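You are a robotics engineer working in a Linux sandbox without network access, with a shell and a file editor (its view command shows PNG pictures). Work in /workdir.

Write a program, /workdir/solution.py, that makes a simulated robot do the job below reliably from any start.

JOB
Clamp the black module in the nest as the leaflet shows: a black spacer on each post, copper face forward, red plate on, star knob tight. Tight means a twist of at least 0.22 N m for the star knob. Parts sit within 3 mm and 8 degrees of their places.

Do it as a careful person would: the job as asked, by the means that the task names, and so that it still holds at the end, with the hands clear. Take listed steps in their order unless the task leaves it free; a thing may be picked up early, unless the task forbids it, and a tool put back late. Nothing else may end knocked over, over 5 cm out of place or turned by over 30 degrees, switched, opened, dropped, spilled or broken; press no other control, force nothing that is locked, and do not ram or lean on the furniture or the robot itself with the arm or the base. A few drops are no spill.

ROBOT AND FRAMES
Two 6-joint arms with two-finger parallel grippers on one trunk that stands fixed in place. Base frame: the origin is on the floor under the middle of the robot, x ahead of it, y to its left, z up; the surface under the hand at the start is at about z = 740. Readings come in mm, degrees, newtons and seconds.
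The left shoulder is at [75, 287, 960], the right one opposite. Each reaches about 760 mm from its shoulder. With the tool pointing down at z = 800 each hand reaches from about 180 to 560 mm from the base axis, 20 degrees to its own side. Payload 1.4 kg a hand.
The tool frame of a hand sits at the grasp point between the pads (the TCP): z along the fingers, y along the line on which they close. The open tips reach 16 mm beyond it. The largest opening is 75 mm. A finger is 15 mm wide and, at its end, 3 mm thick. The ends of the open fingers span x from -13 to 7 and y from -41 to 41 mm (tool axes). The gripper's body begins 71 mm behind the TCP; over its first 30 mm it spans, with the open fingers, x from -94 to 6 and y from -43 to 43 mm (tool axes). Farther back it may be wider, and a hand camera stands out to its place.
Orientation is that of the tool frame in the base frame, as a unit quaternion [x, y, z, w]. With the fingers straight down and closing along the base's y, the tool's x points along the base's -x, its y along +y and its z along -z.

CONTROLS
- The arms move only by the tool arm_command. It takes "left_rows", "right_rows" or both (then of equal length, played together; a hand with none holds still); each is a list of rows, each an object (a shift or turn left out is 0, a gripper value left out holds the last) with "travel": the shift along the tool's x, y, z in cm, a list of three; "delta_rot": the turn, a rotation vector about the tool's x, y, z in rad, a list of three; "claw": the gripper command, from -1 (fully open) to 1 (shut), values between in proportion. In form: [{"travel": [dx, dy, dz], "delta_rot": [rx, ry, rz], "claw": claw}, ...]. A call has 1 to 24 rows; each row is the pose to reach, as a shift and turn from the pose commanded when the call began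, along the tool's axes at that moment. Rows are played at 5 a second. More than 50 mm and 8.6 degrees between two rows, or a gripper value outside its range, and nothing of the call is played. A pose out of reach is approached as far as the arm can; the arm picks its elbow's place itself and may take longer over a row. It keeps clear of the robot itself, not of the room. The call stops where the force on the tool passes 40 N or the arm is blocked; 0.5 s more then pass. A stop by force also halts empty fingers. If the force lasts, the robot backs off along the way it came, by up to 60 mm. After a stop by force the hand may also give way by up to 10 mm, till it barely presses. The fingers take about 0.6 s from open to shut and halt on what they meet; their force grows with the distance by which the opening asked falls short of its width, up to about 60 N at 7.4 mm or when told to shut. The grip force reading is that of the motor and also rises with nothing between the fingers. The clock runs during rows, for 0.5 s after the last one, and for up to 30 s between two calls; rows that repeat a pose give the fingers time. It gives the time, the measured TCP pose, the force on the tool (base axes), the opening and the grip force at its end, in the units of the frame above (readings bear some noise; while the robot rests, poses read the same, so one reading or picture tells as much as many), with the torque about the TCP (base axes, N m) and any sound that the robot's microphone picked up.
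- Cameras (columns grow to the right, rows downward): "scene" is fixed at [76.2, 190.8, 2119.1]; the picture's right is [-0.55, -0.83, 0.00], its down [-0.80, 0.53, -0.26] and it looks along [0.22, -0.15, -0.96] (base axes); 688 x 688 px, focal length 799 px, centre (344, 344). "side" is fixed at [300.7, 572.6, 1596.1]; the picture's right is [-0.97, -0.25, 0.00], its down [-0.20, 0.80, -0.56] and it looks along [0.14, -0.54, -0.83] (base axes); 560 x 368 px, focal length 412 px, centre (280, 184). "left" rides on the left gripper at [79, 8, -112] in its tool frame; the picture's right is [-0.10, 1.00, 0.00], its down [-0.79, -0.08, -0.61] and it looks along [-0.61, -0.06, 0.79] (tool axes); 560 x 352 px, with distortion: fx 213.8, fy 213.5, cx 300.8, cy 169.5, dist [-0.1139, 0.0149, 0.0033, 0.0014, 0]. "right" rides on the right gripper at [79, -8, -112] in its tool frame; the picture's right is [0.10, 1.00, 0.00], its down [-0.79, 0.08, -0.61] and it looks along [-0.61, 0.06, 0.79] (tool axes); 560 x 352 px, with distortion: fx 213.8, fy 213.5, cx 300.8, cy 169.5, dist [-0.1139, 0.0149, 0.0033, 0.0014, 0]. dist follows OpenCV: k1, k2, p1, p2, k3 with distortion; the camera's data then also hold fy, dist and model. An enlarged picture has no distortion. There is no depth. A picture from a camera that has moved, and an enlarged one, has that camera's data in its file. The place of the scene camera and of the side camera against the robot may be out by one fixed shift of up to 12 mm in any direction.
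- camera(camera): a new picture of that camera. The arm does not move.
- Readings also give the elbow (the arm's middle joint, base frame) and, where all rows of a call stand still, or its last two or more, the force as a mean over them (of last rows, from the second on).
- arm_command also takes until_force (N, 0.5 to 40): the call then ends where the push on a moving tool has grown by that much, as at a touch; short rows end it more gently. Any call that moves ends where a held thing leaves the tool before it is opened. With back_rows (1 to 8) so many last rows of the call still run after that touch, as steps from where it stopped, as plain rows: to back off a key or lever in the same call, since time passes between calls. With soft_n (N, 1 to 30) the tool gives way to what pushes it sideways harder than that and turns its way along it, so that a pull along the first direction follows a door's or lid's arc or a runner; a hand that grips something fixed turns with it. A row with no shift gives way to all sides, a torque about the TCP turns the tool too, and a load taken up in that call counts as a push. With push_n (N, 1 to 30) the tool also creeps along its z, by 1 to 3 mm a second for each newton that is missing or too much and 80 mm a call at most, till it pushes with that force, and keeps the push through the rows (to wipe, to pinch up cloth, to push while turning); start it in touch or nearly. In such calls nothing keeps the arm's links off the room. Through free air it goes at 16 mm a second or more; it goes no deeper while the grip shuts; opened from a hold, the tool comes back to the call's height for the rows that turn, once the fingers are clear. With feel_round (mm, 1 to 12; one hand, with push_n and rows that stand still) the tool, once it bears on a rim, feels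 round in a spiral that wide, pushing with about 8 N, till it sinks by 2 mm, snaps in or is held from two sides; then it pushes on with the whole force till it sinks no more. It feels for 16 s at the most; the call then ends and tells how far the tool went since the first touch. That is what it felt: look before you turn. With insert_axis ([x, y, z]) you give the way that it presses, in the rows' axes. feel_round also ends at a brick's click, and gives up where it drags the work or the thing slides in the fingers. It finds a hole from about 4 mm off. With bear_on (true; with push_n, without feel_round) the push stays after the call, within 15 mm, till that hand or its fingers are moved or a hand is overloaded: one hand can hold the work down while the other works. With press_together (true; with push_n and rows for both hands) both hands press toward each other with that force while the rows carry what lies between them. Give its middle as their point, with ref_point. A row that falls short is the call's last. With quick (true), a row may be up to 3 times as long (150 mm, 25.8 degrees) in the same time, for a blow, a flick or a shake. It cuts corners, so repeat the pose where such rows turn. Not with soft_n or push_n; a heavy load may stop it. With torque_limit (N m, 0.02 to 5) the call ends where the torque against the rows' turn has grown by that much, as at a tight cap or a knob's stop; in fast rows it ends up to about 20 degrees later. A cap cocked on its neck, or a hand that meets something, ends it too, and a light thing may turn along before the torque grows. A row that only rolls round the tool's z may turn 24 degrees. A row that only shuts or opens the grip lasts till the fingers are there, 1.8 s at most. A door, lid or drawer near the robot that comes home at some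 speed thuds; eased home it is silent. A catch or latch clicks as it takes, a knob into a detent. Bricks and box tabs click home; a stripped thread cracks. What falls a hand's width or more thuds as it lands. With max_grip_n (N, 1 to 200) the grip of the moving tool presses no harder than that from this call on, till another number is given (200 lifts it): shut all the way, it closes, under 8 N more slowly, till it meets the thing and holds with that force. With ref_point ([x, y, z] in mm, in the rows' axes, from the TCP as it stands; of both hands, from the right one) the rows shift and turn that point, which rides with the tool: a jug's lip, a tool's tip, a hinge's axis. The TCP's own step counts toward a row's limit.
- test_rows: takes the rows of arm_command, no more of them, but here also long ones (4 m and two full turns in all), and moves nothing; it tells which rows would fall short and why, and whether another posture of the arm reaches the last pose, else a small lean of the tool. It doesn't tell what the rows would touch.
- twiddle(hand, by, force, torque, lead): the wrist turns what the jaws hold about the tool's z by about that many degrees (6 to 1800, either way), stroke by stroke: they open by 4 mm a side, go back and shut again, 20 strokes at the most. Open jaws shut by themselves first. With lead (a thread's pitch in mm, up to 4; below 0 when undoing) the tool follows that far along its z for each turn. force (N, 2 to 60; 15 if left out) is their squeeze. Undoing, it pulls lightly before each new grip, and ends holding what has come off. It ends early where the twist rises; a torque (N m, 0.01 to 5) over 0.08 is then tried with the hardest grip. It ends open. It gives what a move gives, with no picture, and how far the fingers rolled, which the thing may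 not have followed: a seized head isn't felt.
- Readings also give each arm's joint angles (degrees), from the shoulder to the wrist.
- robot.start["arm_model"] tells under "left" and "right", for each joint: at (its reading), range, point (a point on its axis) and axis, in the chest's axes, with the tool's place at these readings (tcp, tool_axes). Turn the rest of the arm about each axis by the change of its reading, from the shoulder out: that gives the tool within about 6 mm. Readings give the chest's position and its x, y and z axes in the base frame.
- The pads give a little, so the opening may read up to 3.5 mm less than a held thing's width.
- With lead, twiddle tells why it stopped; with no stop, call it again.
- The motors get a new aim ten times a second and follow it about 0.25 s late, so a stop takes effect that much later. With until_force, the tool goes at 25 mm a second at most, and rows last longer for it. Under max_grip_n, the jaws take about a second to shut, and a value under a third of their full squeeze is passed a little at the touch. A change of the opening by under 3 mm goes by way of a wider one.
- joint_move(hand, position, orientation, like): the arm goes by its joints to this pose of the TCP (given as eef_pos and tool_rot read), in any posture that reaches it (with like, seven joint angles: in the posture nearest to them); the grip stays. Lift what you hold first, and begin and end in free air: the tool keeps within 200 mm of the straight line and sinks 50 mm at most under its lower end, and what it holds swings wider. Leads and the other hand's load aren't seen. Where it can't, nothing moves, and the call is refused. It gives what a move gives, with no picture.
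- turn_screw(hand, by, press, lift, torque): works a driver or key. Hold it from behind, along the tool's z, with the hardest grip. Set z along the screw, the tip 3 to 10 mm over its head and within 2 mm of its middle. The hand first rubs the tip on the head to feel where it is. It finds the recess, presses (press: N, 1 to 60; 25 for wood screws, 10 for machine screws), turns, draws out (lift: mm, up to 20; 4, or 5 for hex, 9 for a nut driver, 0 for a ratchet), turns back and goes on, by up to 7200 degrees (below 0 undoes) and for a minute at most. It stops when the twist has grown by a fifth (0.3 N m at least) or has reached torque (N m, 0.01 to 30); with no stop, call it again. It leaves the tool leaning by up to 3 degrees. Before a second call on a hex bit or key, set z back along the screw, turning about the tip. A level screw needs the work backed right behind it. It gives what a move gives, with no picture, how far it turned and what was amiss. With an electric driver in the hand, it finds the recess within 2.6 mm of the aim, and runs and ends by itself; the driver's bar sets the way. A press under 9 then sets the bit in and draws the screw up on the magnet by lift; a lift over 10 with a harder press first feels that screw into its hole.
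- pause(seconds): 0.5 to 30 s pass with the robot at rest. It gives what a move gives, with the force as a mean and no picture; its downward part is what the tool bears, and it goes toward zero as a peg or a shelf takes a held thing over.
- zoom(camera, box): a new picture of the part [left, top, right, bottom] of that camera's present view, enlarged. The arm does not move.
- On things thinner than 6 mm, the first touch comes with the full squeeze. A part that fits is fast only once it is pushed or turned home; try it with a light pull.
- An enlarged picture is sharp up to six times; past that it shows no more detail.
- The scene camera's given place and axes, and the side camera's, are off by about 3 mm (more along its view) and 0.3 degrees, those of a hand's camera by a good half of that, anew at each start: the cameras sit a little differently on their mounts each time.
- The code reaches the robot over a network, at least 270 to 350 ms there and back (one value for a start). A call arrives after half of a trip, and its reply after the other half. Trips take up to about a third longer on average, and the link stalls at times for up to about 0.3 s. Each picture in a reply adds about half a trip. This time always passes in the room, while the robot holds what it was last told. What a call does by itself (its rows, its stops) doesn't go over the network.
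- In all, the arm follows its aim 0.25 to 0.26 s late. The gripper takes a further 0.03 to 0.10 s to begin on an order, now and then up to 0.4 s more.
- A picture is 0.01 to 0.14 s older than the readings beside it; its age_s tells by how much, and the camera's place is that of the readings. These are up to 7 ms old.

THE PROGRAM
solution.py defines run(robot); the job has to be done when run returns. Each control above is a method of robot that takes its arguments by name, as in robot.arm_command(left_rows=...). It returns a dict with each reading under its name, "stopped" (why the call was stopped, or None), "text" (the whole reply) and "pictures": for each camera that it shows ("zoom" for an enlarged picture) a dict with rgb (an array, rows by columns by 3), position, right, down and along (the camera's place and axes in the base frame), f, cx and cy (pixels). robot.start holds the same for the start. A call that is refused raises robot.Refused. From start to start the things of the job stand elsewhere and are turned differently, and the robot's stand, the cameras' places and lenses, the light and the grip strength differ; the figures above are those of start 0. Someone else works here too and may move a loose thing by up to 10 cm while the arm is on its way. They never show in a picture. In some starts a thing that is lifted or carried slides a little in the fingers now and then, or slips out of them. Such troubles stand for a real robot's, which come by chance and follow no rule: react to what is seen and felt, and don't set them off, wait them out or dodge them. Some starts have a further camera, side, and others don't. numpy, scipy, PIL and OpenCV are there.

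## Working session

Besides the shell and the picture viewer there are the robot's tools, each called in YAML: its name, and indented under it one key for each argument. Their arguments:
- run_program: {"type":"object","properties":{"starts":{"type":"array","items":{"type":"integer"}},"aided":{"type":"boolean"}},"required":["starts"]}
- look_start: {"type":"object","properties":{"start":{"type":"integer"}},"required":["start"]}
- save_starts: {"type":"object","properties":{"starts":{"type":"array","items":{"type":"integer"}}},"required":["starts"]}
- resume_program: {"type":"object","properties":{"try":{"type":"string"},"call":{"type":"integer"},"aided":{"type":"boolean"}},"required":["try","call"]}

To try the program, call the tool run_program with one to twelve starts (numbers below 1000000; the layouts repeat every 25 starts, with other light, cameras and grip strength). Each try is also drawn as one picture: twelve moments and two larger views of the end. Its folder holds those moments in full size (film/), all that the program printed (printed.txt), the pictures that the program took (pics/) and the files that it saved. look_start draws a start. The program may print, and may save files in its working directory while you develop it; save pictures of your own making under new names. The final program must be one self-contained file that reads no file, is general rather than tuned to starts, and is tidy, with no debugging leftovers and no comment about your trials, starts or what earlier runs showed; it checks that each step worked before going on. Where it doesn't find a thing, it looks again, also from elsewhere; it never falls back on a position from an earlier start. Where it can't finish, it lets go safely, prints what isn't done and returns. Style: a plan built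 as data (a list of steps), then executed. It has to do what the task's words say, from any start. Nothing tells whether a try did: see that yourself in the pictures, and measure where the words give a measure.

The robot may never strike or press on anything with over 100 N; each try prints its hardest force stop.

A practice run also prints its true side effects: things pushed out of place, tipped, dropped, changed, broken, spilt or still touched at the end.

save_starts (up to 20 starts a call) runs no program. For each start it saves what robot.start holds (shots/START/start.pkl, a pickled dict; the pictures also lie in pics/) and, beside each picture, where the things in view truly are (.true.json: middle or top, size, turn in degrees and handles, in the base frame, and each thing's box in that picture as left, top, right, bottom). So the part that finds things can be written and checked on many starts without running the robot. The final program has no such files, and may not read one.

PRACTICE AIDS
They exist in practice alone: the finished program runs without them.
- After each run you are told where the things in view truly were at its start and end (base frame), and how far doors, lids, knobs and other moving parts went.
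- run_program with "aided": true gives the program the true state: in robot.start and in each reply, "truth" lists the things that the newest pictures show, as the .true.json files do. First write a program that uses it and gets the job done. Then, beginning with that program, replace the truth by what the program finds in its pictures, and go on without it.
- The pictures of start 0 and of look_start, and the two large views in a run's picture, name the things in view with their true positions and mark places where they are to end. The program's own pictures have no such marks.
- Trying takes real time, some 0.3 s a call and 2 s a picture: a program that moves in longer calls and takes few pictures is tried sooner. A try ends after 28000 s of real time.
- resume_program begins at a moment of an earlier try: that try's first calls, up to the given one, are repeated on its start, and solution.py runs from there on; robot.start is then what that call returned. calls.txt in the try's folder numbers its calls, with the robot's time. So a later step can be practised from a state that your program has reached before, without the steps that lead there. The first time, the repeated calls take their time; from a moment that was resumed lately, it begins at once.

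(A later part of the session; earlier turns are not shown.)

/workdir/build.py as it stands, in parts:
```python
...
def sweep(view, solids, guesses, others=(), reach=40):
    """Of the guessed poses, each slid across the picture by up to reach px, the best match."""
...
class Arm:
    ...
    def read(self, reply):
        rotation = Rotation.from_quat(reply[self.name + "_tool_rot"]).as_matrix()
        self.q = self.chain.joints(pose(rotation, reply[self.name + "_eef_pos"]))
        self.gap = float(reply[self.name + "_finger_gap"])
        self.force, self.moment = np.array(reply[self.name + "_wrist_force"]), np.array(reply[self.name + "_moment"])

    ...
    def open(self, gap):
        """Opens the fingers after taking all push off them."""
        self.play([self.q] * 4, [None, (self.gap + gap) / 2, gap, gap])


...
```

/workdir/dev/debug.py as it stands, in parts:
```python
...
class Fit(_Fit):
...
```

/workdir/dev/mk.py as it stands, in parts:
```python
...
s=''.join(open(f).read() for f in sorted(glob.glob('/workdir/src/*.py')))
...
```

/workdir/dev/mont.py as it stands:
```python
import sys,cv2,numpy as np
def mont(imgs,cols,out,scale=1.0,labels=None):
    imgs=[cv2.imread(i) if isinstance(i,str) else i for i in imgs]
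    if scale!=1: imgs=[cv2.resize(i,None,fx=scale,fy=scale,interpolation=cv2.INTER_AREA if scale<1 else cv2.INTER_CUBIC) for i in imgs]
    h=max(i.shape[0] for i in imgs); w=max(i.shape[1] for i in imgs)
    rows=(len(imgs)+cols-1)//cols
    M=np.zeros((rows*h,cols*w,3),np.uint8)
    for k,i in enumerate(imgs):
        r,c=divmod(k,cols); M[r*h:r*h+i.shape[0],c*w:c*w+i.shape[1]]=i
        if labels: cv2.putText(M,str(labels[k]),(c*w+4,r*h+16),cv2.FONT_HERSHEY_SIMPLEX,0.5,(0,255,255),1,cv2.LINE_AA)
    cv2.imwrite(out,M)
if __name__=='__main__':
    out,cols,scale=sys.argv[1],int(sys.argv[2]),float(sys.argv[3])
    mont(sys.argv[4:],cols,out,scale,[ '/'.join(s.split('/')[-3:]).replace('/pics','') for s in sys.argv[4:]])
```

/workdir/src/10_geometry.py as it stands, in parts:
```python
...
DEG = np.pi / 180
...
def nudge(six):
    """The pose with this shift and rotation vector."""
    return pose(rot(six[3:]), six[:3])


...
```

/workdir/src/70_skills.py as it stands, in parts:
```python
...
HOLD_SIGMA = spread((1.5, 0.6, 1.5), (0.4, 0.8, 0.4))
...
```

```bash
cd /workdir && cat src/50_bench.py src/60_planner.py
```

```text
# ---------------------------------------------------------------- what stands where

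class Thing:
    def __init__(self, kind, T, fixed=False):
        self.kind, self.T, self.fixed = kind, T, fixed

    def cage(self, margin, T=None):
        """Points that enclose it with a margin."""
        low, high = self.kind.corners.min(0) - margin, self.kind.corners.max(0) + margin
        return apply(self.T if T is None else T, list(itertools.product(*zip(low, high))))


def on_table(T):
    return upright(T[0, 3], T[1, 3], TABLE_Z, yaw_of(T))


def lengthwise(points):
    """A pose on the table in the middle of these points, with x along them and to the right."""
    along = np.linalg.eigh(np.cov(points[:, :2].T))[1][:, 1]
    return upright(*points.mean(0)[:2], TABLE_Z, np.arctan2(along[1], along[0]) % np.pi - np.pi)


def greenness(rgb):
    return (rgb[..., 1] - (rgb[..., 0] + rgb[..., 2]) / 2) / (rgb[..., 1] + 40)


def right_way_round(view, T, others):
    """A plate's pose or its half turn, whichever has the stud's hole where the picture shows no red."""
    def openness(turned):
        pixels = view.project(apply(turned, [(x, y, 3) for x, y in circle(*STUD, 1.5, 8)]))
        shown = view.inside(pixels) & (view.cast(pixels, others)[1] > apply(inv(view.T) @ turned, (0, 0, 0))[2] - 20)
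        return ((greenness(view.sample(pixels[None])[0]) + 0.25).clip(-0.25, 0.25) * shown).sum()
    return max((T, T @ upright(0, 0, 0, np.pi)), key=openness)


class Chart:
    """A view laid flat on the table, which shows where the table is bare."""
    CELL = 2.0

    def __init__(self, view, hidden_by=()):
        self.view = view
        x, y = np.meshgrid(np.arange(180, 760, self.CELL), np.arange(-640, 640, self.CELL), indexing="ij")
        self.points = np.stack([x, y, np.full_like(x, TABLE_Z + 10)], -1)
        self.pixels = view.project(self.points)
        self.seen = view.inside(self.pixels, 2)
        self.seen[self.seen] = np.isinf(view.cast(self.pixels[self.seen], hidden_by)[1])
        self.rgb = cv2.GaussianBlur(view.sample(self.pixels), (0, 0), 0.7)
        green = greenness(self.rgb)
        surely = self.seen & (green > 0.07) & (self.rgb[..., 1] > self.rgb[..., 2] * 1.08)
        if surely.sum() < 2000:
            raise Trouble("the green table is not in view")
        self.bare = (self.seen & (green > 0.5 * np.median(green[surely])) & (self.rgb[..., 1] > self.rgb[..., 2])
                     & (self.rgb[..., 1] > 0.45 * np.median(self.rgb[surely, 1])))
        patches = label(binary_opening(self.bare, iterations=3))[0]
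        self.table = patches == np.bincount(patches[patches > 0]).argmax()
        outline = cv2.convexHull(cv2.findNonZero(self.table.astype(np.uint8)))
        self.top = cv2.fillConvexPoly(np.zeros(x.shape, np.uint8), outline, 1) > 0

    def covered(self, scene):
        depth = self.view.cast(self.pixels[self.top], scene)[1]
        mask = np.zeros_like(self.top)
        mask[self.top] = np.isfinite(depth)
        return mask

    def blobs(self, mask, least):
        """The patches of a mask with at least this area, largest first."""
        patches, count = label(binary_opening(mask & self.top & self.seen, iterations=2))
        areas = np.bincount(patches.ravel())[1:] * self.CELL ** 2
        return [patches == i + 1 for i in np.argsort(-areas) if areas[i] >= least]


class Bench:
    """The things found so far and the room that they leave."""

    def __init__(self):
        self.things, self.nest, self.spots = [], None, np.zeros((0, 3))

    def loose(self, kind):
        return [thing for thing in self.things if thing.kind is kind and not thing.fixed]

    def missing(self):
        return [kind for kind, count in NEEDED.items() if sum(thing.kind is kind for thing in self.things) < count]

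    def scene(self, *but):
        return [(thing.kind.solids, thing.T) for thing in self.things if thing not in but]

    def room(self, points, *but):
        """The least distance (up to 40 mm) of each set of points from the things."""
        out = np.full(points.shape[:-1], 40.0)
        for thing in self.things:
            if thing not in but:
                local = apply(inv(thing.T), points)
                for solid in thing.kind.bulk:
                    near = (np.abs(local - solid.middle) < np.ptp(solid.points, axis=0) / 2 + 40).all(-1)
                    apart = (local[near] @ solid.planes[:, :3].T + solid.planes[:, 3]).max(-1)
                    out[near] = np.minimum(out[near], apart)
        return out.min(-1)

    def match(self, view, kind, guess, yaws, reach, others):
        """The best fit of a kind that stands within reach (mm) of a guess, turned by one of the yaws."""
        pixels = int(reach * view.f / max(apply(inv(view.T), guess[:3, 3])[2], 50)) + 2
        found = guess
        for turns, far in ((yaws, pixels), (np.array([-3, -1.5, 0, 1.5, 3] if kind.period else [0]) * DEG, 8 + pixels // 16)):
            slid, _ = sweep(view, kind.solids, [found @ upright(0, 0, 0, yaw) for yaw in turns], others, far)
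            ray = apply(slid, (0, 0, kind.height / 2)) - view.T[:3, 3]
            found = shift(*ray * (guess[2, 3] - slid[2, 3]) / ray[2]) @ slid
        return Fit([view], kind.solids, found, spread((8, 8, 2.5), (0.5, 0.5, 6 if kind.period else 0.01)), others)

    def locate(self, view, kind, guess, yaws, reach, others):
        """The best match of a part, either way round, and how well the picture's colours agree with it."""
        fits = [self.match(view, kind, guess, flip + np.array(yaws) * DEG, reach, others)
                for flip in ((0, np.pi) if kind is MODULE else (0,))]
        if kind is PLATE:
            fits = [Fit([view], kind.solids, right_way_round(view, fits[0].T, others), spread(3, (0.5, 0.5, 2)), others)]
        return max(((fit, agreement(view, kind.solids, fit.T, others)) for fit in fits), key=lambda pair: pair[0].share * pair[1] ** 4)

    def find_nest(self, chart, closer):
        dark = chart.rgb.max(-1) < 0.4 * np.median(chart.rgb[chart.table, 1])
        blobs = [blob for blob in chart.blobs(dark, 1500) if blob.sum() * chart.CELL ** 2 < 5000]
        for blob in sorted(blobs, key=lambda blob: chart.bare[binary_dilation(blob, iterations=4)].mean()):
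            guess = lengthwise(chart.points[blob]) @ shift(y=18)
            fit = self.match(closer(Thing(NEST, guess).cage(30)), NEST, guess, np.arange(-6, 7, 4) * DEG, 25, [])
            if fit.share > 0.6:
                self.nest = Thing(NEST, on_table(fit.T), fixed=True)
                self.things.append(self.nest)
                leaflet = max((self.match(chart.view, LEAFLET, self.nest.T @ shift(x, 85), np.arange(-15, 16, 5) * DEG,
                                          45, self.scene()[:1]) for x in range(-160, 161, 80)), key=lambda fit: fit.count)
                self.things.append(Thing(LEAFLET, on_table(leaflet.T), fixed=True))
                return

    def identify(self, view, points, red):
        """The part that best explains these points of a chart, or None."""
        guess, others = lengthwise(points), self.scene()
        extent = np.linalg.norm(points - points.mean(0), axis=1).max()
        found = []
        for kind in [PLATE] if red else [kind for kind in (SPACER, KNOB, MODULE) if kind.radius < 1.6 * extent + 4]:
            yaws = {SPACER: [0], KNOB: range(0, 60, 10)}.get(kind, range(-18, 19, 6))
            fit, agrees = self.locate(view, kind, guess, yaws, np.clip(extent - kind.radius, 0, 60) + 16, others)
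            if (fit.share > 0.5 and fit.count >= 12 and agrees > 0.8 and abs(fit.T[2, 3] - TABLE_Z) < 25
                    and self.room(apply(on_table(fit.T), [(0, 0, 8)])) > 3):
                found.append((fit.count * fit.share * agrees ** 4, Thing(kind, on_table(fit.T))))
        return max(found, key=lambda item: item[0])[1] if found else None

    def survey(self, view, closer, hidden_by=()):
        """Adds the things that a view shows on the table; closer gives an enlarged view of some points."""
        chart = Chart(view, hidden_by)
        if self.nest is None:
            self.find_nest(chart, closer)
        if self.nest is None:
            return
        if not len(self.spots):
            self.spots = chart.points[::12, ::12][binary_erosion(chart.top, iterations=30)[::12, ::12]]
        for thing in [thing for thing in self.things if not thing.fixed]:
            shown = chart.covered([(thing.kind.solids, thing.T)]) & chart.seen
            if shown.any() and chart.bare[shown].mean() > 0.5:
                self.things.remove(thing)
        done = np.zeros_like(chart.top)
        for _ in range(14):
            known = binary_dilation(chart.covered(self.scene()), iterations=3)
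            blobs = [blob for blob in chart.blobs(~chart.bare & ~known & ~done, 110)
                     if (chart.bare | known)[binary_dilation(blob, iterations=4) & ~blob].mean() > 0.5]
            if not blobs:
                return
            points = chart.points[blobs[0]]
            red = np.median(greenness(chart.rgb[blobs[0]])) < -0.35
            thing = self.identify(closer(np.r_[points + (25, 25, 30), points - (25, 25, 10)]), points, red)
            if thing is not None:
                self.things.append(thing)
            else:
                done |= blobs[0]


# ---------------------------------------------------------------- choosing grips and ways

CARRY_Z = TABLE_Z + STUD_TOP + 10
TILTS = np.array([0, 10, 20, 27, 33, 38]) * DEG
OPENING = 11.0
STROKE = 60 * DEG
RELAY_COST = 6.0


def filled(solids, spacing):
    """Points spread through some solids."""
    pairs = [pair for solid in solids for pair in itertools.combinations(solid.points, 2)]
    points = np.concatenate([np.linspace(a, b, 2 + int(norm(a - b) / spacing)) for a, b in pairs])
    return points[np.unique((points / spacing).round(), axis=0, return_index=True)[1]]


FINGER = np.r_[fingers(0)[2].points, filled(fingers(0)[2:3], 4.5), filled(fingers(0)[3:], 13)]
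BODY = filled([box((-94, 6), (-62, 62), (-100, -54), BLACK), box((58, 100), (-28, 28), (-135, -92), BLACK)], 21)


def hand_points(gap):
    finger = FINGER + (0, gap / 2, 0)
    return np.r_[finger, finger * (1, -1, 1), BODY]


def placed(Ts, points):
    """The points under each of many poses."""
    return points @ np.swapaxes(Ts[..., :3, :3], -1, -2) + Ts[..., None, :3, 3]


class Grips:
    """The ways to hold a kind: tool poses in its frame, for each turn and tilt."""

    def __init__(self, middle, tips, widths, flats=1):
        self.widths = np.array(list(widths.values()), float)
        self.firm = np.array([turn % flats == 0 for turn in widths])
        self.T = np.array([[self.grip(turn * DEG, tilt, middle, tips) for tilt in TILTS] for turn in widths])

    @staticmethod
    def grip(turn, tilt, middle, tips):
        R = pointing(turn, tilt)
        pinch = R @ (-2, 0, 9)
        return pose(R, (middle[0] - pinch[0], middle[1] - pinch[1], tips - (FINGER @ R.T)[:, 2].min()))


GRIPS = {SPACER: Grips((0, 0), 3.5, dict.fromkeys(range(0, 360, 15), 22)),
         KNOB: Grips((0, 0), 21.5, dict.fromkeys(range(0, 360, 15), 35), flats=60),
         MODULE: Grips((0, 0), 29.5, {0: 20, 180: 20}),
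         PLATE: Grips((0, -10), 9.0, {90: 60, 270: 60, 0: 10, 180: 10})}


def costs(bench, arm, thing, T, *but):
    """What each grip costs with a thing at pose T: inf where it is out of reach or has no room."""
    grips = GRIPS[thing.kind]
    tools = T @ grips.T
    above = shift(z=CARRY_Z - T[2, 3]) @ tools
    q = arm.roughly(tools)
    slack = np.minimum(arm.chain.slack(q), arm.chain.slack(arm.roughly(above)))
    cost = np.full(slack.shape, np.inf)
    for turn in np.flatnonzero((slack > 3).any(1)):
        tilts = np.flatnonzero(slack[turn] > 3)
        points = placed(tools[turn, tilts], hand_points(grips.widths[turn] + OPENING))
        room = np.minimum(bench.room(points, thing, *but), bench.room(points + (0, 0, 25), thing, *but))
        cost[turn, tilts] = np.where(room > 1.5, 30 / np.clip(room, 1, 15), np.inf)
    return cost + 60 / np.clip(slack, 1, 25) + (TILTS / (20 * DEG)) ** 2 + (q[..., 5] / 1.2) ** 2 + 6 * q[..., 4] ** 2


def stroke_costs(bench, arm, knob, T):
    """What each grip on the knob costs at the worst point of a clockwise stroke that begins with it."""
    cost = costs(bench, arm, knob, T)
    return np.max([np.roll(cost, k, 0) for k in range(1 + round(len(cost) * STROKE / (2 * np.pi)))], axis=0)


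class Transfer:
    """The cheapest way for one arm to take a thing from one pose and set it down at another."""

    def __init__(self, arm, thing, goal, take, leave, final=False):
        grips = GRIPS[thing.kind]
        take = np.where(grips.firm[:, None], take, np.inf)
        if thing.kind.period < np.pi:
            total = take[:, None] + leave[None]
        else:
            total = np.where(np.eye(len(take), dtype=bool)[..., None], (take + leave)[:, None], np.inf)
        first, second, tilt = np.unravel_index(total.argmin(), total.shape)
        self.arm, self.thing, self.cost, self.final = arm, thing, total.min(), final
        self.grip, self.width = grips.T[first, tilt], grips.widths[first]
        self.goal = goal @ grips.T[second, tilt] @ inv(self.grip)


def free_poses(bench, thing):
    """Poses on the table, spread before the robot, where a thing can be set down for a new grip."""
    yaws = np.arange(0, 360, 20) * DEG if thing.kind.period > np.pi else [0]
    body, spots, poses = filled(thing.kind.bulk, 12), [], []
    for x, y, _ in sorted(bench.spots, key=lambda spot: np.hypot(spot[0] - 340, 0.6 * (spot[1] - 0.3 * thing.T[1, 3]))):
        if len(spots) < 14 and all(np.hypot(x - u, y - v) > 40 for u, v in spots):
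            Ts = np.array([upright(x, y, TABLE_Z, yaw) for yaw in yaws])
            Ts = Ts[bench.room(placed(Ts, body), thing) > 18]
            spots += [(x, y)] * bool(len(Ts))
            poses += list(Ts)
    return poses


def choose(bench, arms, things, goal):
    """The next transfer that brings one of the things to a goal, by way of one or two free poses if need be."""
    def cheapest(transfers):
        return min(transfers, key=lambda transfer: transfer.cost)

    take = {(arm, thing): costs(bench, arm, thing, thing.T) for arm in arms for thing in things}
    leave = {arm: costs(bench, arm, things[0], goal) for arm in arms}
    best = cheapest(Transfer(arm, thing, goal, cost, leave[arm], final=True) for (arm, thing), cost in take.items())
    if best.cost < 30:
        return best
    thing = min(take, key=lambda key: take[key].min())[1]
    relays = [(T, {arm: costs(bench, arm, thing, T) for arm in arms}) for T in free_poses(bench, thing)]
    for _ in range(2 if relays else 0):
        onward = [RELAY_COST + min(Transfer(arm, thing, goal, there[arm], leave[arm]).cost for arm in arms) for _, there in relays]
        best = cheapest([best] + [Transfer(arm, thing, T, take[arm, thing], there[arm] + rest)
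                                  for (T, there), rest in zip(relays, onward) for arm in arms])
        leave = {arm: np.min([there[arm] + rest for (_, there), rest in zip(relays, onward)], axis=0) for arm in arms}
    if not np.isfinite(best.cost):
        raise Trouble(f"no grip brings the {thing.kind.name} to its place")
    return best


def route(bench, arm, goal, gap):
    """Readings along a free way from where the arm is to a true pose."""
    points, but = hand_points(gap), ()
    if arm.held is not None:
        points, but = np.r_[points, apply(arm.grip, filled(arm.held.kind.bulk, 12))], (arm.held,)
    start = arm.T
    ways = []
    for back, up in ((0, 0), (30, 20), (70, 30), (120, 50)):
        corners = [start, shift(-back, 0, up) @ start, shift(-back, 0, up) @ goal, goal] if back else [start, goal]
        if min(arm.chain.slack(arm.readings(T)) for T in corners[1:-1] or [goal]) < -2:
            continue
        Ts = []
        for A, B in zip(corners, corners[1:]):
            first, last = arm.readings(A), arm.readings(B)
            count = 2 + int(max(norm(A[:3, 3] - B[:3, 3]) / 26, np.abs(last - first).max() / (5.5 * DEG)))
            for part in eased(count):
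                T = arm.truly(first + (last - first) * part)
                Ts.append(shift(z=A[2, 3] + (B[2, 3] - A[2, 3]) * part - T[2, 3]) @ T)
        room = bench.room(placed(np.array(Ts), points), *but)
        ways.append((room.min(), Ts))
        if room.min() >= min(10, room[0] - 1, room[-1] - 1):
            break
    room, Ts = max(ways, key=lambda way: way[0], default=(0, []))
    if room < 2:
        raise Trouble("no free way for the arm")
    return [arm.readings(T) for T in Ts]


def viewpoints(bench, arm, target):
    """Tool poses, clear of everything, from which the hand's camera sees a point."""
    Ts = []
    for yaw, tilt, away in itertools.product(range(-120, 121, 20), (-10, 5, 20, 35), (200, 260, 320)):
        R = pointing(yaw * DEG, tilt * DEG)
        Ts.append(pose(R, target - R @ (arm.mount[:3, 3] + away * np.array([-0.4, 0, 0.917]))))
    Ts = np.array(Ts)
    Ts = Ts[(arm.chain.slack(arm.roughly(Ts)) > 10) & (Ts[:, 2, 3] > CARRY_Z + 35)]
    return Ts[bench.room(placed(Ts, hand_points(75))) > 39]
```

```bash
cd /workdir && cat src/70_skills.py src/80_plan.py
```

```text
# ---------------------------------------------------------------- skills

HOLD_SIGMA = spread((1.5, 0.6, 1.5), (0.4, 0.8, 0.4))
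PECKS = [(0, 0), (0, 0), (1.8, 0), (-1.8, 0), (0, 1.8), (0, -1.8)]
TIGHT, GUARD = 0.55, 0.9


class Worker:
    def __init__(self, robot):
        self.robot, self.bench = robot, Bench()
        self.arms = [Arm(robot, name) for name in ("left", "right")]
        self.cameras = [Camera(robot, name) for name in ("scene", "side") if name in robot.start["pictures"]]
        self.busy = None

    # ---- moving

    def park(self):
        """Draws the working arm back beside its shoulder, out of the other's way and the cameras' view."""
        arm = self.busy
        if arm is not None:
            turn = np.sign(arm.chain.base[1]) * 65 * DEG
            self.travel(arm, pose(pointing(turn, 0), arm.chain.base + 215 * np.array([np.cos(turn), np.sin(turn), 0])))
        self.busy = None

    def rise(self, arm):
        lowest = apply(arm.T, FINGER)[:, 2].min()
        if arm.held is not None:
            lowest = min(lowest, apply(arm.T @ arm.grip, arm.held.kind.corners)[:, 2].min())
        tops = [thing.T[2, 3] + thing.kind.height for thing in self.bench.things if thing.kind is KNOB and thing.fixed]
        clear = max([CARRY_Z] + [top + 12 for top in tops])
        if lowest < clear - 3:
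            arm.line(shift(z=clear - lowest) @ arm.T, 18)

    def travel(self, arm, goal, gap=None):
        if self.busy is not arm:
            self.park()
        self.busy = arm
        arm.play(arm.leading(route(self.bench, arm, goal, arm.gap if gap is None else gap)), gap)
        if not arm.command_known:
            with suppress(self.robot.Refused):
                arm.jump(arm.readings(goal))

    # ---- looking

    def in_the_way(self, arm, *but):
        """All that a hand's camera may see besides the given things."""
        scene = [(fingers(arm.gap, UNKNOWN, 1.0), arm.T)] + self.bench.scene(arm.held, *but)
        if arm.held is not None and arm.held not in but:
            scene.append((arm.held.kind.solids, arm.T @ arm.grip))
        return scene

    def survey_from(self, arm):
        self.bench.survey(arm.look(), arm.look, [(fingers(arm.gap, UNKNOWN, 6.0), arm.T)])

    def survey_room(self, camera):
        self.park()
        self.bench.survey(camera.picture(), camera.picture)

    def overlook(self, arm, target, rank=0):
        """Brings a hand's camera to one of the places from which it looks down on a point."""
        options = viewpoints(self.bench, arm, target)
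        if not len(options):
            raise Trouble("no place to look from")
        eyes = (options @ arm.mount)[:, :3, 3] - target
        order = np.argsort(np.hypot(*eyes[:, :2].T) - eyes[:, 2] + 40 * np.abs(arm.roughly(options)[:, 5]))
        self.travel(arm, options[order[rank * len(order) // 3]], 60)

    def search(self):
        """Looks for the parts that are not accounted for, from one place after another."""
        def hand_survey(arm, x):
            self.overlook(arm, apply(self.bench.nest.T, (x, -50, 0)))
            self.survey_from(arm)

        left, right = self.arms
        looks = [(self.survey_room, self.cameras[0])]
        looks += [(hand_survey, arm, x) for arm, x in ((left, -280), (left, -90), (right, 90), (right, 280))]
        if self.busy is not None:
            looks.insert(0, (self.survey_from, self.busy))
        for look, *arguments in looks:
            if self.bench.missing():
                try:
                    look(*arguments)
                except Trouble as trouble:
                    print(f"While searching: {trouble}")

    def calibrate(self, arm):
        """Learns where the arm and its fingers truly are, from views of the nest in unlike postures."""
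        nest = self.bench.nest
        options = viewpoints(self.bench, arm, apply(nest.T, (0, 0, 25)))
        postures, tried, views = arm.roughly(options), [], []
        while len(arm.sightings) < 5 and len(tried) < min(9, len(options)):
            apart = np.linalg.norm(postures[:, None] - postures[tried], axis=2).min(1) if tried else arm.chain.slack(postures)
            tried.append(apart.argmax())
            self.travel(arm, options[tried[-1]], 60)
            doubt = 20 if len(arm.sightings) > 1 else 45
            view = arm.look(np.r_[nest.cage(doubt / 2), apply(arm.T, [(0, -45, 0), (0, 45, 0)])])
            others = self.in_the_way(arm)[:1]
            guesses = [shift(*view.T[:3, 2] * deeper) @ nest.T @ upright(0, 0, 0, yaw * DEG)
                       for deeper in (-doubt / 2, 0, doubt / 2) for yaw in (-4, 0, 4)]
            found, _ = sweep(view, NEST.solids, guesses, others, int(doubt * view.f / 200))
            fit = Fit([view], NEST.solids, found, spread(20, 4), others, reaches=(16, 10, 6, 3, 3))
            if fit.share > 0.55 and fit.count > 60:
                arm.sightings.append((arm.q.copy(), nest.T @ inv(fit.T) @ view.T))
                arm.calibrate()
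            view.T = arm.mount
            views.append(view)
        if len(arm.sightings) < 3:
            raise Trouble(f"the {arm.name} hand's camera does not find the nest")
        if views:
            arm.mount = inv(Fit(views, fingers(arm.gap), np.eye(4), spread(2, 0.001), reaches=(8, 5, 3)).T) @ arm.mount
            arm.calibrate()

    def sight(self, arm, thing, T, reach):
        """Where the hand's camera sees a loose thing that should stand within reach of pose T."""
        view, kind = arm.look(thing.cage(reach + 4, T)), thing.kind
        others = self.in_the_way(arm, thing)
        fit, agrees = None, 1.0
        if reach <= 8:
            fit = Fit([view], kind.solids, T, spread(2, (0.5, 0.5, 1 if kind.period else 0.01)), others, (20, 10, 5, 3, 3))
        if fit is None or fit.share < 0.8:
            fit, agrees = self.bench.locate(view, kind, T, [-6, 0, 6] if kind.period else [0], reach, others)
        note("sight", [(round(fit.share, 2), fit.count, round(agrees, 2))])
        if fit.share < 0.55 or fit.count < 20 or agrees < (0.78 if reach > 8 else 0.6):
            self.bench.things.remove(thing)
            raise Trouble(f"the {kind.name} is not where it was seen")
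        return upright(*fit.T[:3, 3], yaw_of(fit.T))

    def sight_nest(self, arm, T, doubt, view=None):
        """Refines the nest's pose as the hand's camera sees it, by its own edges and the parts on its posts."""
        nest = self.bench.nest
        view = view or arm.look(nest.cage(0, T))
        on_posts = [thing for thing in self.bench.things if thing.fixed and thing.kind in (SPACER, PLATE)]
        solids = NEST.solids + [solid.moved(inv(nest.T) @ thing.T) for thing in on_posts for solid in thing.kind.solids]
        others = [(part, T @ inv(nest.T) @ at) for part, at in self.bench.scene(arm.held, nest, *on_posts)]
        others += self.in_the_way(arm, *[thing for thing in self.bench.things if thing is not arm.held])
        fit = Fit([view], solids, T, spread(doubt, 0.4), others, reaches=(8, 5, 3, 2) if doubt < 2 else (14, 8, 5, 3, 2))
        return fit.T if fit.share > 0.5 else T

    def sight_held(self, arm):
        """Measures how the part sits in the fingers, in which it may have slid or swung."""
        thing, guess = arm.held, arm.T @ arm.grip
        view, solids, others = arm.look(thing.cage(6, guess)), thing.kind.solids, self.in_the_way(arm, thing)
        fit = Fit([view], solids, guess, HOLD_SIGMA, others, (22, 12, 6, 3, 3), arm.T)
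        if fit.share < 0.85:
            slides = [arm.T @ nudge([0, 0, out, 0, swing * DEG, 0]) @ arm.grip for out in (0, 6) for swing in range(-24, 25, 6)]
            found, _ = sweep(view, solids, slides, others, int(view.f / 16))
            wide = Fit([view], solids, guess, HOLD_SIGMA * (4, 1.5, 4, 2, 12, 2), others, (16, 10, 6, 3, 3), arm.T, found)
            fit = max(fit, wide, key=lambda fit: fit.count * fit.share)
        if fit.share < 0.4:
            raise Trouble(f"the {thing.kind.name} does not sit well in the fingers")
        arm.grip = inv(arm.T) @ fit.T

    def confirm(self, arm, thing):
        """Checks that a part stands at its place in the nest, from a second and third side if need be."""
        nest, kind = self.bench.nest, thing.kind
        for rank in range(3):
            if rank:
                self.overlook(arm, thing.T[:3, 3], rank - 1)
            view = arm.look(np.r_[nest.cage(0), thing.cage(0)])
            moved = self.sight_nest(arm, nest.T, 3, view) @ inv(nest.T)
            others = self.in_the_way(arm)[:1] + [(solids, moved @ T) for solids, T in self.bench.scene(thing)]
            fits = [Fit([view], kind.solids, moved @ thing.T @ upright(0, 0, 0, yaw * DEG), spread(1.5, (1, 1, 3)), others)
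                    for yaw in (range(0, 60, 10) if kind is KNOB else [0])]
            fit = max(fits, key=lambda fit: fit.count * fit.share)
            off = fit.T[:3, 3] - (moved @ thing.T)[:3, 3]
            note("confirm", off, fit.share, fit.count, agreement(view, kind.solids, fit.T, others))
            if fit.share > 0.55 and norm(off) < 2.5 and agreement(view, kind.solids, fit.T, others) > 0.75:
                return
        raise Trouble(f"the {kind.name} is not seen at its place")

    # ---- handling

    def pick(self, transfer):
        """Grips a part and lifts it; False if it turned out to stand otherwise, so that the grip must be chosen anew."""
        arm, thing, grip = transfer.arm, transfer.thing, transfer.grip
        gap = transfer.width + OPENING
        self.travel(arm, shift(z=CARRY_Z - TABLE_Z) @ thing.T @ grip, min(gap + 20, 75))
        seen = self.sight(arm, thing, thing.T, 30)
        change, thing.T = between(thing.T, on_table(seen)), on_table(seen)
        if norm(change[:2]) > 8 or abs(change[5]) > 12 * DEG:
            return False
        arm.line(shift(z=thing.kind.height + 6 - apply(grip, FINGER)[:, 2].min()) @ seen @ grip, gap=gap)
        seen = self.sight(arm, thing, seen, 8)
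        arm.line(shift(z=2) @ seen @ grip, 8)
        arm.reach(seen @ grip, 1.0)
        seen = self.sight(arm, thing, seen, 5)
        arm.reach(seen @ grip, 2.5)
        off = between(arm.T, seen @ grip)
        arm.play([arm.command] * 5, [gap - 5, transfer.width, 0, 0, 0])
        note("shut", off / [1, 1, 1, DEG, DEG, DEG], arm.gap)
        if abs(arm.gap - transfer.width + 1) > 4.5:
            raise Trouble(f"the fingers closed to {arm.gap:.0f} mm on the {thing.kind.name}")
        arm.held, arm.grip, arm.picked_at = thing, nudge(off * (1, 0, 1, 0, 1, 0)) @ inv(grip), arm.T
        self.rise(arm)
        return True

    def let_go(self, arm):
        arm.held = None
        arm.open(min(arm.gap + OPENING + 1.5, 75))
        self.rise(arm)

    def set_down(self, arm, goal):
        """Stands the held part on the table, with the hand placed to it as when it was picked."""
        tool = goal @ inv(arm.held.T) @ arm.picked_at
        self.travel(arm, shift(z=CARRY_Z - TABLE_Z) @ tool)
        arm.line(shift(z=10) @ tool)
        arm.line(shift(z=-5) @ tool, 4)
        arm.held.T = goal
        self.let_go(arm)

    def fetch(self, kind, goal):
        """Takes a loose part into a hand that can bring it to its goal."""
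        for _ in range(6):
            if not self.bench.loose(kind):
                raise Trouble(f"no {kind.name} is to be seen")
            transfer = choose(self.bench, self.arms, self.bench.loose(kind), goal)
            note("transfer", kind.name, transfer.arm.name, transfer.final, round(np.arccos(-transfer.grip[2, 2]) / DEG), transfer.cost)
            if self.pick(transfer):
                if transfer.final:
                    return transfer
                self.set_down(transfer.arm, transfer.goal)
        raise Trouble(f"the {kind.name} cannot be brought within reach")

    def insert(self, arm, place, entry):
        """Lowers the held part onto its place in the nest, which it first meets at the entry height above it."""
        nest, gripped, drift = self.bench.nest.T, arm.grip, np.zeros(2)

        def error():
            return (inv(nest) @ arm.T @ arm.grip - place)[:3, 3]

        def tool(x, y, height):
            return nest @ shift(x, y, height) @ place @ inv(arm.grip)

        def sink(aim, height):
            """Lowers the part without turning the hand; tells whether it got there."""
            arm.line(shift(*nest[:3, :3] @ (np.r_[aim, height] - error())) @ arm.T, 3.5)
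            note("down", error(), arm.force)
            return error()[2] < max(height + 3.5, 3)

        def shaken_down(height):
            arm.wiggle(1.0)
            note("wiggled", error(), arm.force)
            return error()[2] < max(height + 3.5, 3)

        self.travel(arm, tool(0, 0, max(CARRY_Z - (nest @ place)[2, 3], entry + 14)))
        for offset in np.array(PECKS):
            self.sight_held(arm)
            slid = between(gripped, arm.grip)
            if norm(slid[:3]) > 9 or norm(slid[3:]) > 8 * DEG:
                raise Trouble(f"the {arm.held.kind.name} has slid in the fingers")
            nest, aim = self.sight_nest(arm, nest, 4), offset - drift
            arm.reach(tool(*aim, entry + 6), 1.5)
            nest = self.sight_nest(arm, nest, 1.5)
            note("above", error(), aim)
            arm.trim(arm.grip[:3, 3], tool(*aim, entry + 6))
            note("trimmed", error() - (*aim, 0))
            height, going = entry - 7, sink(aim, entry - 7)
            if not going:
                drift = np.clip(drift + 0.5 * (error()[:2] - offset), -2, 2)
            while (going or shaken_down(height)) and height > -3:
                height = max(error()[2] - 11, -3)
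                going = sink(offset, height)
            self.sight_held(arm)
            note("seen", error(), arm.force)
            if error()[2] < 3.5 and norm(error()[:2]) < 4.5:
                return
            arm.line(shift(z=entry + 14 - error()[2]) @ arm.T, 8)
        raise Trouble(f"the {arm.held.kind.name} does not go down onto its place")

    def recover(self):
        """Brings the working hand up empty, with what it held set down where it came from."""
        arm = self.busy
        if arm is None:
            return
        if arm.held is not None and arm.gap < EMPTY:
            self.bench.things.remove(arm.held)
            arm.held = None
        if arm.held is not None:
            self.rise(arm)
            self.set_down(arm, arm.held.T)
        elif arm.shut and arm.gap > EMPTY:
            self.let_go(arm)
        else:
            self.rise(arm)
            arm.open(60)

    # ---- the steps of the job

    def prepare(self):
        """Parks both arms, finds the nest and the parts, and calibrates the arms."""
        for arm in self.arms:
            self.busy = arm
            self.park()
        for camera in self.cameras:
            if self.bench.nest is None:
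                self.survey_room(camera)
        if self.bench.nest is None:
            raise Trouble("the nest is not to be seen")
        for arm in self.arms:
            self.calibrate(arm)

    def put(self, kind, place, entry):
        if self.bench.missing():
            self.search()
        transfer = self.fetch(kind, self.bench.nest.T @ place)
        arm, thing = transfer.arm, transfer.thing
        self.insert(arm, inv(self.bench.nest.T) @ transfer.goal, entry)
        thing.T, thing.fixed = transfer.goal, True
        self.let_go(arm)
        try:
            self.confirm(arm, thing)
        except Trouble:
            self.bench.things.remove(thing)
            raise

    def tighten(self):
        """Runs the knob down its stud, stroke by stroke, until the twist has risen to TIGHT."""
        knob = next(thing for thing in self.bench.things if thing.kind is KNOB)
        seat = self.bench.nest.T @ shift(*STUD, PLATE_TOP)
        options = {arm: stroke_costs(self.bench, arm, knob, seat) for arm in self.arms}
        arm = min(options, key=lambda arm: options[arm].min())
        grip = GRIPS[KNOB].T[np.unravel_index(options[arm].argmin(), options[arm].shape)]
        height, gap = knob.T[2, 3] - seat[2, 3], 2 * KNOB.radius + OPENING

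        def tool(turn, lift=0.0):
            return seat @ upright(0, 0, height + lift, -turn) @ grip

        def turned():
            return -yaw_of(inv(seat) @ arm.T @ inv(grip))

        def twist():
            return (arm.moment + np.cross(arm.T[:3, 3] - seat[:3, 3], arm.force) / 1000)[2]

        def arc(first, last, lift=0.0):
            return [tool(turn, lift) for turn in np.linspace(first, last, 2 + int(abs(last - first) / (6.8 * DEG)))[1:]]

        self.travel(arm, tool(0, 30), gap)
        seat = self.sight_nest(arm, self.bench.nest.T, 3) @ shift(*STUD, PLATE_TOP)
        arm.line(tool(0, 2), 6)
        arm.reach(tool(0), 1.5)
        arm.play([arm.command] * 3, [30, 0, 0])
        felt = 0.0
        for stroke in range(70):
            if abs(arm.gap - 37) > 6:
                raise Trouble(f"the fingers closed to {arm.gap:.0f} mm on the knob")
            marks = np.linspace(0, STROKE, 2 if height > 0 and felt < 0.3 else 4)
            for first, last in zip(marks, marks[1:]):
                try:
                    arm.follow(arc(first, last, -4 if stroke % 12 < 2 else 0), torque_limit=GUARD)
                except Trouble:
                    arm.follow([tool(turned() + 3 * DEG)] * 2)
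                    break
                note("twist", stroke, last / DEG, turned() / DEG, float(twist()), arm.gap, (inv(seat) @ arm.T @ inv(grip))[:3, 3] - (0, 0, height))
                if twist() > TIGHT:
                    break
            felt = twist()
            height = max(height - PITCH * turned() / (2 * np.pi), 0)
            knob.T = seat @ shift(z=height)
            if felt > TIGHT:
                break
            back = arm.leading([arm.readings(T) for T in arc(turned(), 0)])
            arm.play([arm.q] * 4 + back + back[-1:] * 3, [None, gap, gap, gap] + [gap] * len(back) + [30, 0, 0])
        else:
            raise Trouble("the knob does not become tight")
        self.let_go(arm)
        knob.T = self.bench.nest.T @ shift(*STUD, PLATE_TOP)
        self.confirm(arm, knob)

    def finish(self):
        """Checks the plate once more and takes the hands clear."""
        self.confirm(self.busy or self.arms[0], next(thing for thing in self.bench.things if thing.kind is PLATE))
        self.park()


# ---------------------------------------------------------------- the plan

Step = namedtuple("Step", "text skill arguments")
ATTEMPTS = 6


def build_plan():
    def put(text, kind, x, y, z, met_at):
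        return Step(text, Worker.put, (kind, shift(x, y, z), met_at - z))

    return [Step("find the nest and calibrate the arms", Worker.prepare, ()),
            *[put(f"put a spacer on post {n}", SPACER, x, y, DECK, POST_TOP) for n, (x, y) in enumerate(POSTS, 1)],
            put("put the module in its pocket, copper face forward", MODULE, *POCKET, DECK),
            put("put the red plate on", PLATE, 0, 0, DECK + SPACER.height, STUD_TOP),
            put("set the star knob on the stud", KNOB, *STUD, PLATE_TOP + THREAD_LENGTH, STUD_TOP),
            Step("tighten the star knob", Worker.tighten, ()),
            Step("check the plate and take the hands clear", Worker.finish, ())]


def succeeds(robot, what, action, *arguments):
    try:
        action(*arguments)
    except (Trouble, robot.Refused) as trouble:
        print(f"Trouble ({what}): {trouble}")
        note("TROUBLE", what, trouble)
        return False
    return True


def run(robot):
    worker, plan = Worker(robot), build_plan()
    for done, step in enumerate(plan):
        for _ in range(ATTEMPTS):
            note_step(worker, done)
            if succeeds(robot, step.text, step.skill, worker, *step.arguments):
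                break
            for _ in range(3):
                if succeeds(robot, "free the hand", worker.recover):
                    break
        else:
            succeeds(robot, "take the hands clear", worker.park)
            print("Not done: " + "; ".join(step.text for step in plan[done:]))
            return
    print("The module is clamped and the knob is tight.")
```

```bash
cd /workdir && cat dev/debug.py dev/stat.py dev/mk.py dev/lib.py && ls runs && ls runs/016 | head -20
```

```text
import os,time,pickle,sys
np.set_printoptions(suppress=True,precision=1,linewidth=200)
_log=open('log.txt','w'); _n=[0]; _clock=[0]
def note(*a):
    print(f'[{_clock[0]}]',*[round(x,2) if isinstance(x,float) else x for x in a],file=_log,flush=True)
_Fit=Fit
class Fit(_Fit):
    def __init__(self,views,solids,guess,*a,**k):
        _Fit.__init__(self,views,solids,guess,*a,**k)
        fr=sys._getframe(1); who=fr.f_code.co_name
        while who in('match','locate','<listcomp>','<genexpr>'): fr=fr.f_back; who=fr.f_code.co_name
        if who in('identify','find_nest','<genexpr>') or who=='confirm' and solids is KNOB.solids and self.share<.5: return
        _n[0]+=1; v=views[0]
        im=np.ascontiguousarray((255*(v.rgb[:,:,::-1]/255)**.7).astype(np.uint8))
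        if self.count:
            i=0
            for o in self.outlines:
                if o.view is v:
                    for p,g in zip(v.project(apply(self.T,o.points)),self.good[i:i+len(o.points)]):
                        cv2.circle(im,tuple(int(x) for x in (p-.5)*16),14,(0,255,0) if g else (255,0,255),-1,cv2.LINE_AA,4)
                i+=len(o.points)
        cv2.putText(im,f'{_n[0]} {who} {self.share:.2f}',(4,14),0,.5,(0,255,255),1)
        cv2.imwrite(f'f{_n[0]:03d}.jpg',im)
        pickle.dump((v.T,v.f,v.centre,guess,self.T,_clock[0]),open(f'f{_n[0]:03d}.pkl','wb'))
        note(' fit',_n[0],who,self.share,self.count,between(guess,self.T)/[1,1,1,DEG,DEG,DEG])
class _Spy:
    def __init__(s,r): s.r=r; s.start=r.start; s.Refused=r.Refused
    def __getattr__(s,n):
        def f(**k):
            out=getattr(s.r,n)(**k); _clock[0]+=1
            if out.get('stopped'): note('STOPPED',out['stopped'])
            for l in out['text'].split('\n'):
                if any(x in l.lower() for x in('sound','heard','microph','thud','click','crack')): note('SOUND',l)
            return out
        return f
import base64,zlib
_KINDS={k.name:k for k in(NEST,LEAFLET,SPACER,MODULE,PLATE,KNOB)}
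_ARM=('errors','mount','given_mount','command','command_known','asked','picked_at','shut','q','gap','sightings','grip')
def save_state(w,extra=None):
    st=w.robot.start
    start={k:v for k,v in st.items() if k not in('pictures','truth','text')}
    start['pictures']={c:{**p,'rgb':np.zeros(p['rgb'].shape,np.uint8)} for c,p in st['pictures'].items()}
    d=dict(start=start,clock=_clock[0],things=[(t.kind.name,t.T,t.fixed) for t in w.bench.things],spots=w.bench.spots,busy=w.busy and w.busy.name,extra=extra,
           arms=[{k:getattr(a,k) for k in _ARM} for a in w.arms],held=[w.bench.things.index(a.held) if a.held in w.bench.things else None for a in w.arms])
    open(f'state{_clock[0]}.b64','wb').write(base64.b64encode(zlib.compress(pickle.dumps(d)))); note('STATE',extra)
def load_state(robot,text):
    d=pickle.loads(zlib.decompress(base64.b64decode(text))); r=_Spy(robot); r.start=d['start']; w=Worker(r); _clock[0]=d['clock']
    w.bench.things=[Thing(_KINDS[n],T,f) for n,T,f in d['things']]; w.bench.nest=w.bench.things[0]; w.bench.spots=d['spots']
    for a,s,h in zip(w.arms,d['arms'],d['held']):
        a.__dict__.update(s); a.held=None if h is None else w.bench.things[h]
        if a.name==d['busy']: w.busy=a
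    return w,d['extra']

def note_step(w,i):
    note('STEP',i,build_plan()[i].text); save_state(w,i)
_run=run
def run(robot):
    global TIGHT,GUARD
    PROBE(robot)
    _run(_Spy(robot))
def PROBE(robot): pass
import sys,glob,re,collections,numpy as np
np.set_printoptions(suppress=True,precision=2,linewidth=170)
S=collections.defaultdict(list)
num=lambda s:[float(x) for x in re.findall(r'-?\d+\.?\d*(?:e-?\d+)?',s)]
for f in sorted(sum([glob.glob(f'/workdir/runs/{p}*/log.txt') for p in sys.argv[1:]],[])):
    kind='-'; ev=[]
    for l in open(f):
        p=l.split()
        if len(p)<2 or not l.startswith('['): continue
        rest=l.split(None,2)[2] if len(p)>2 else ''
        if p[1]=='transfer': kind=p[2]
        elif p[1]=='fit' and p[3] in('sight_held','sight_nest','calibrate'): S[p[3],kind].append(num(rest)[1:3])
        elif p[1]=='sight':
            v=np.array(num(rest)).reshape(-1,3); v=v[np.argsort(-v[:,0]*v[:,2]**4)]; S['sight',kind].append(v[0])
            if len(v)>1: S['flipratio',kind].append([v[1,0]*v[1,2]**4/max(v[0,0]*v[0,2]**4,1e-9)])
        elif p[1]=='confirm': v=num(rest); S['confirm',kind].append([np.linalg.norm(v[:3])]+v[3:])
        elif p[1] in('trimmed','seen'): v=num(rest); S[p[1],kind].append([np.hypot(*v[:2]),v[2]])
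        elif p[1]=='shut': v=num(rest); S['shut',kind].append(v[:3]+v[6:])
        if p[1] in('wiggled','STOPPED','SOUND','TROUBLE'): ev.append(p[0]+p[1][:4]+':'+kind)
    print(f.split('/')[-2],' '.join(ev)[:300])
for k in sorted(S):
    v=np.array(S[k]); print(*k,len(v),'min',v.min(0),'med',np.median(v,0),'max',v.max(0))
"""usage: mk.py [extra dev files or state.b64...]  -> solution.py = src + extras"""
import glob,sys
s=''.join(open(f).read() for f in sorted(glob.glob('/workdir/src/*.py')))
for f in sys.argv[1:]: s+='\n\n'+(f'STATE={open(f).read()!r}' if f.endswith('.b64') else open(f).read())
compile(s,'solution.py','exec'); open('/workdir/solution.py','w').write(s); print(len(s.splitlines()),'lines')
import glob,os,sys,pickle,json,time
_src=''.join(open(f).read() for f in sorted(glob.glob('/workdir/src/*.py')))
exec(compile(_src,'/workdir/build.py','exec'))
open('/workdir/build.py','w').write(_src)
sys.path.insert(0,'/workdir/dev')
from mont import mont
np.set_printoptions(suppress=True,precision=2,linewidth=170)
def load(path):
    p=json.load(open(path.replace('.png','.json')))
    p['rgb']=cv2.imread(path)[:,:,::-1].copy()
    return p
def draw(view,fits=(),k=2,gamma=.7,wire=()):
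    im=cv2.resize((255*(view.rgb[:,:,::-1]/255)**gamma).astype(np.uint8),None,fx=k,fy=k,interpolation=cv2.INTER_CUBIC)
    for solids,T in wire:
        for s in solids:
            for e in s.edges:
                if (apply(inv(view.T)@T,e)[:,2]<10).any(): continue
                a,b=np.clip((view.project(apply(T,e))*k-.5)*16,-1e6,1e6).astype(int)
                cv2.line(im,tuple(map(int,a)),tuple(map(int,b)),(255,255,0),1,cv2.LINE_AA,4)
    for f in fits:
        i=0
        for o in f.outlines:
            n=len(o.points)
            if o.view is view:
                for p,g in zip(view.project(apply(f.T,o.points)),f.good[i:i+n]):
                    cv2.circle(im,tuple(int(x) for x in (p*k-.5)*16),20,(0,255,0) if g else (255,0,255),-1,cv2.LINE_AA,4)
            i+=n
    return im
def Tread(r,h): return pose(Rotation.from_quat(r[h+'_tool_rot']).as_matrix(),r[h+'_eef_pos'])
def fitrec(run,n,skip=0):
    T,f,c,guess,Tf,clock=pickle.load(open(f'/workdir/runs/{run}/f{n:03d}.pkl','rb'))
    L=[l.split() for l in open(f'/workdir/runs/{run}/calls.txt') if l[0].isdigit()]
    after=sum(1 for l in L if l[3]=='zoom' and int(l[0])>clock)
    p=sorted(glob.glob(f'/workdir/runs/{run}/pics/*_zoom.png'))[-1-after]
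    v=View(load(p),T); assert abs(v.f-f)<.2,(v.f,f)
    return v,guess,Tf
def fits(run):
    return [(int(l.split()[2]),l.split()[3],int(l.split()[0][1:-1])) for l in open(f'/workdir/runs/{run}/log.txt') if ' fit ' in l]
002_start5
003_start5
004_start3
005_start3
006_start5
007_start10
008_start1
008_start10
008_start13
008_start2
008_start4
008_start6
008_start8
008_start9
009_start3
010_start3
011_start10
011_start5
012_start5
013_start5
014_start5
015_start25
015_start26
015_start27
015_start29
015_start31
015_start32
016_start28
016_start30
016_start33
016_start34
016_start35
016_start36
016_start37
016_start38
016_start39
016_start52
016_start54
016_start57ls: cannot access 'runs/016': No such file or directory
```

```bash
cd /workdir && python3 - <<'E'
p='src/70_skills.py'; s=open(p).read()
old=s[s.index("        if fit.share < 0.85:\n"):s.index("        if fit.share < 0.4:")]
new='''        if fit.share < 0.95:
            slides = [arm.T @ nudge([0, 0, out, 0, swing * DEG, 0]) @ arm.grip for out in (0, 6) for swing in range(-24, 25, 6)]
            found, _ = sweep(view, solids, slides, others, int(view.f / 16))
            wide = Fit([view], solids, guess, HOLD_SIGMA * (4, 1.5, 4, 2, 12, 2), others, (16, 10, 6, 3, 3), arm.T, found)
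            if wide.share > fit.share + 0.05 and wide.count > 0.8 * fit.count:
                fit = wide
'''
open(p,'w').write(s.replace(old,new))
E
python3 dev/mk.py dev/debug.py
```

```text
1504 lines
```

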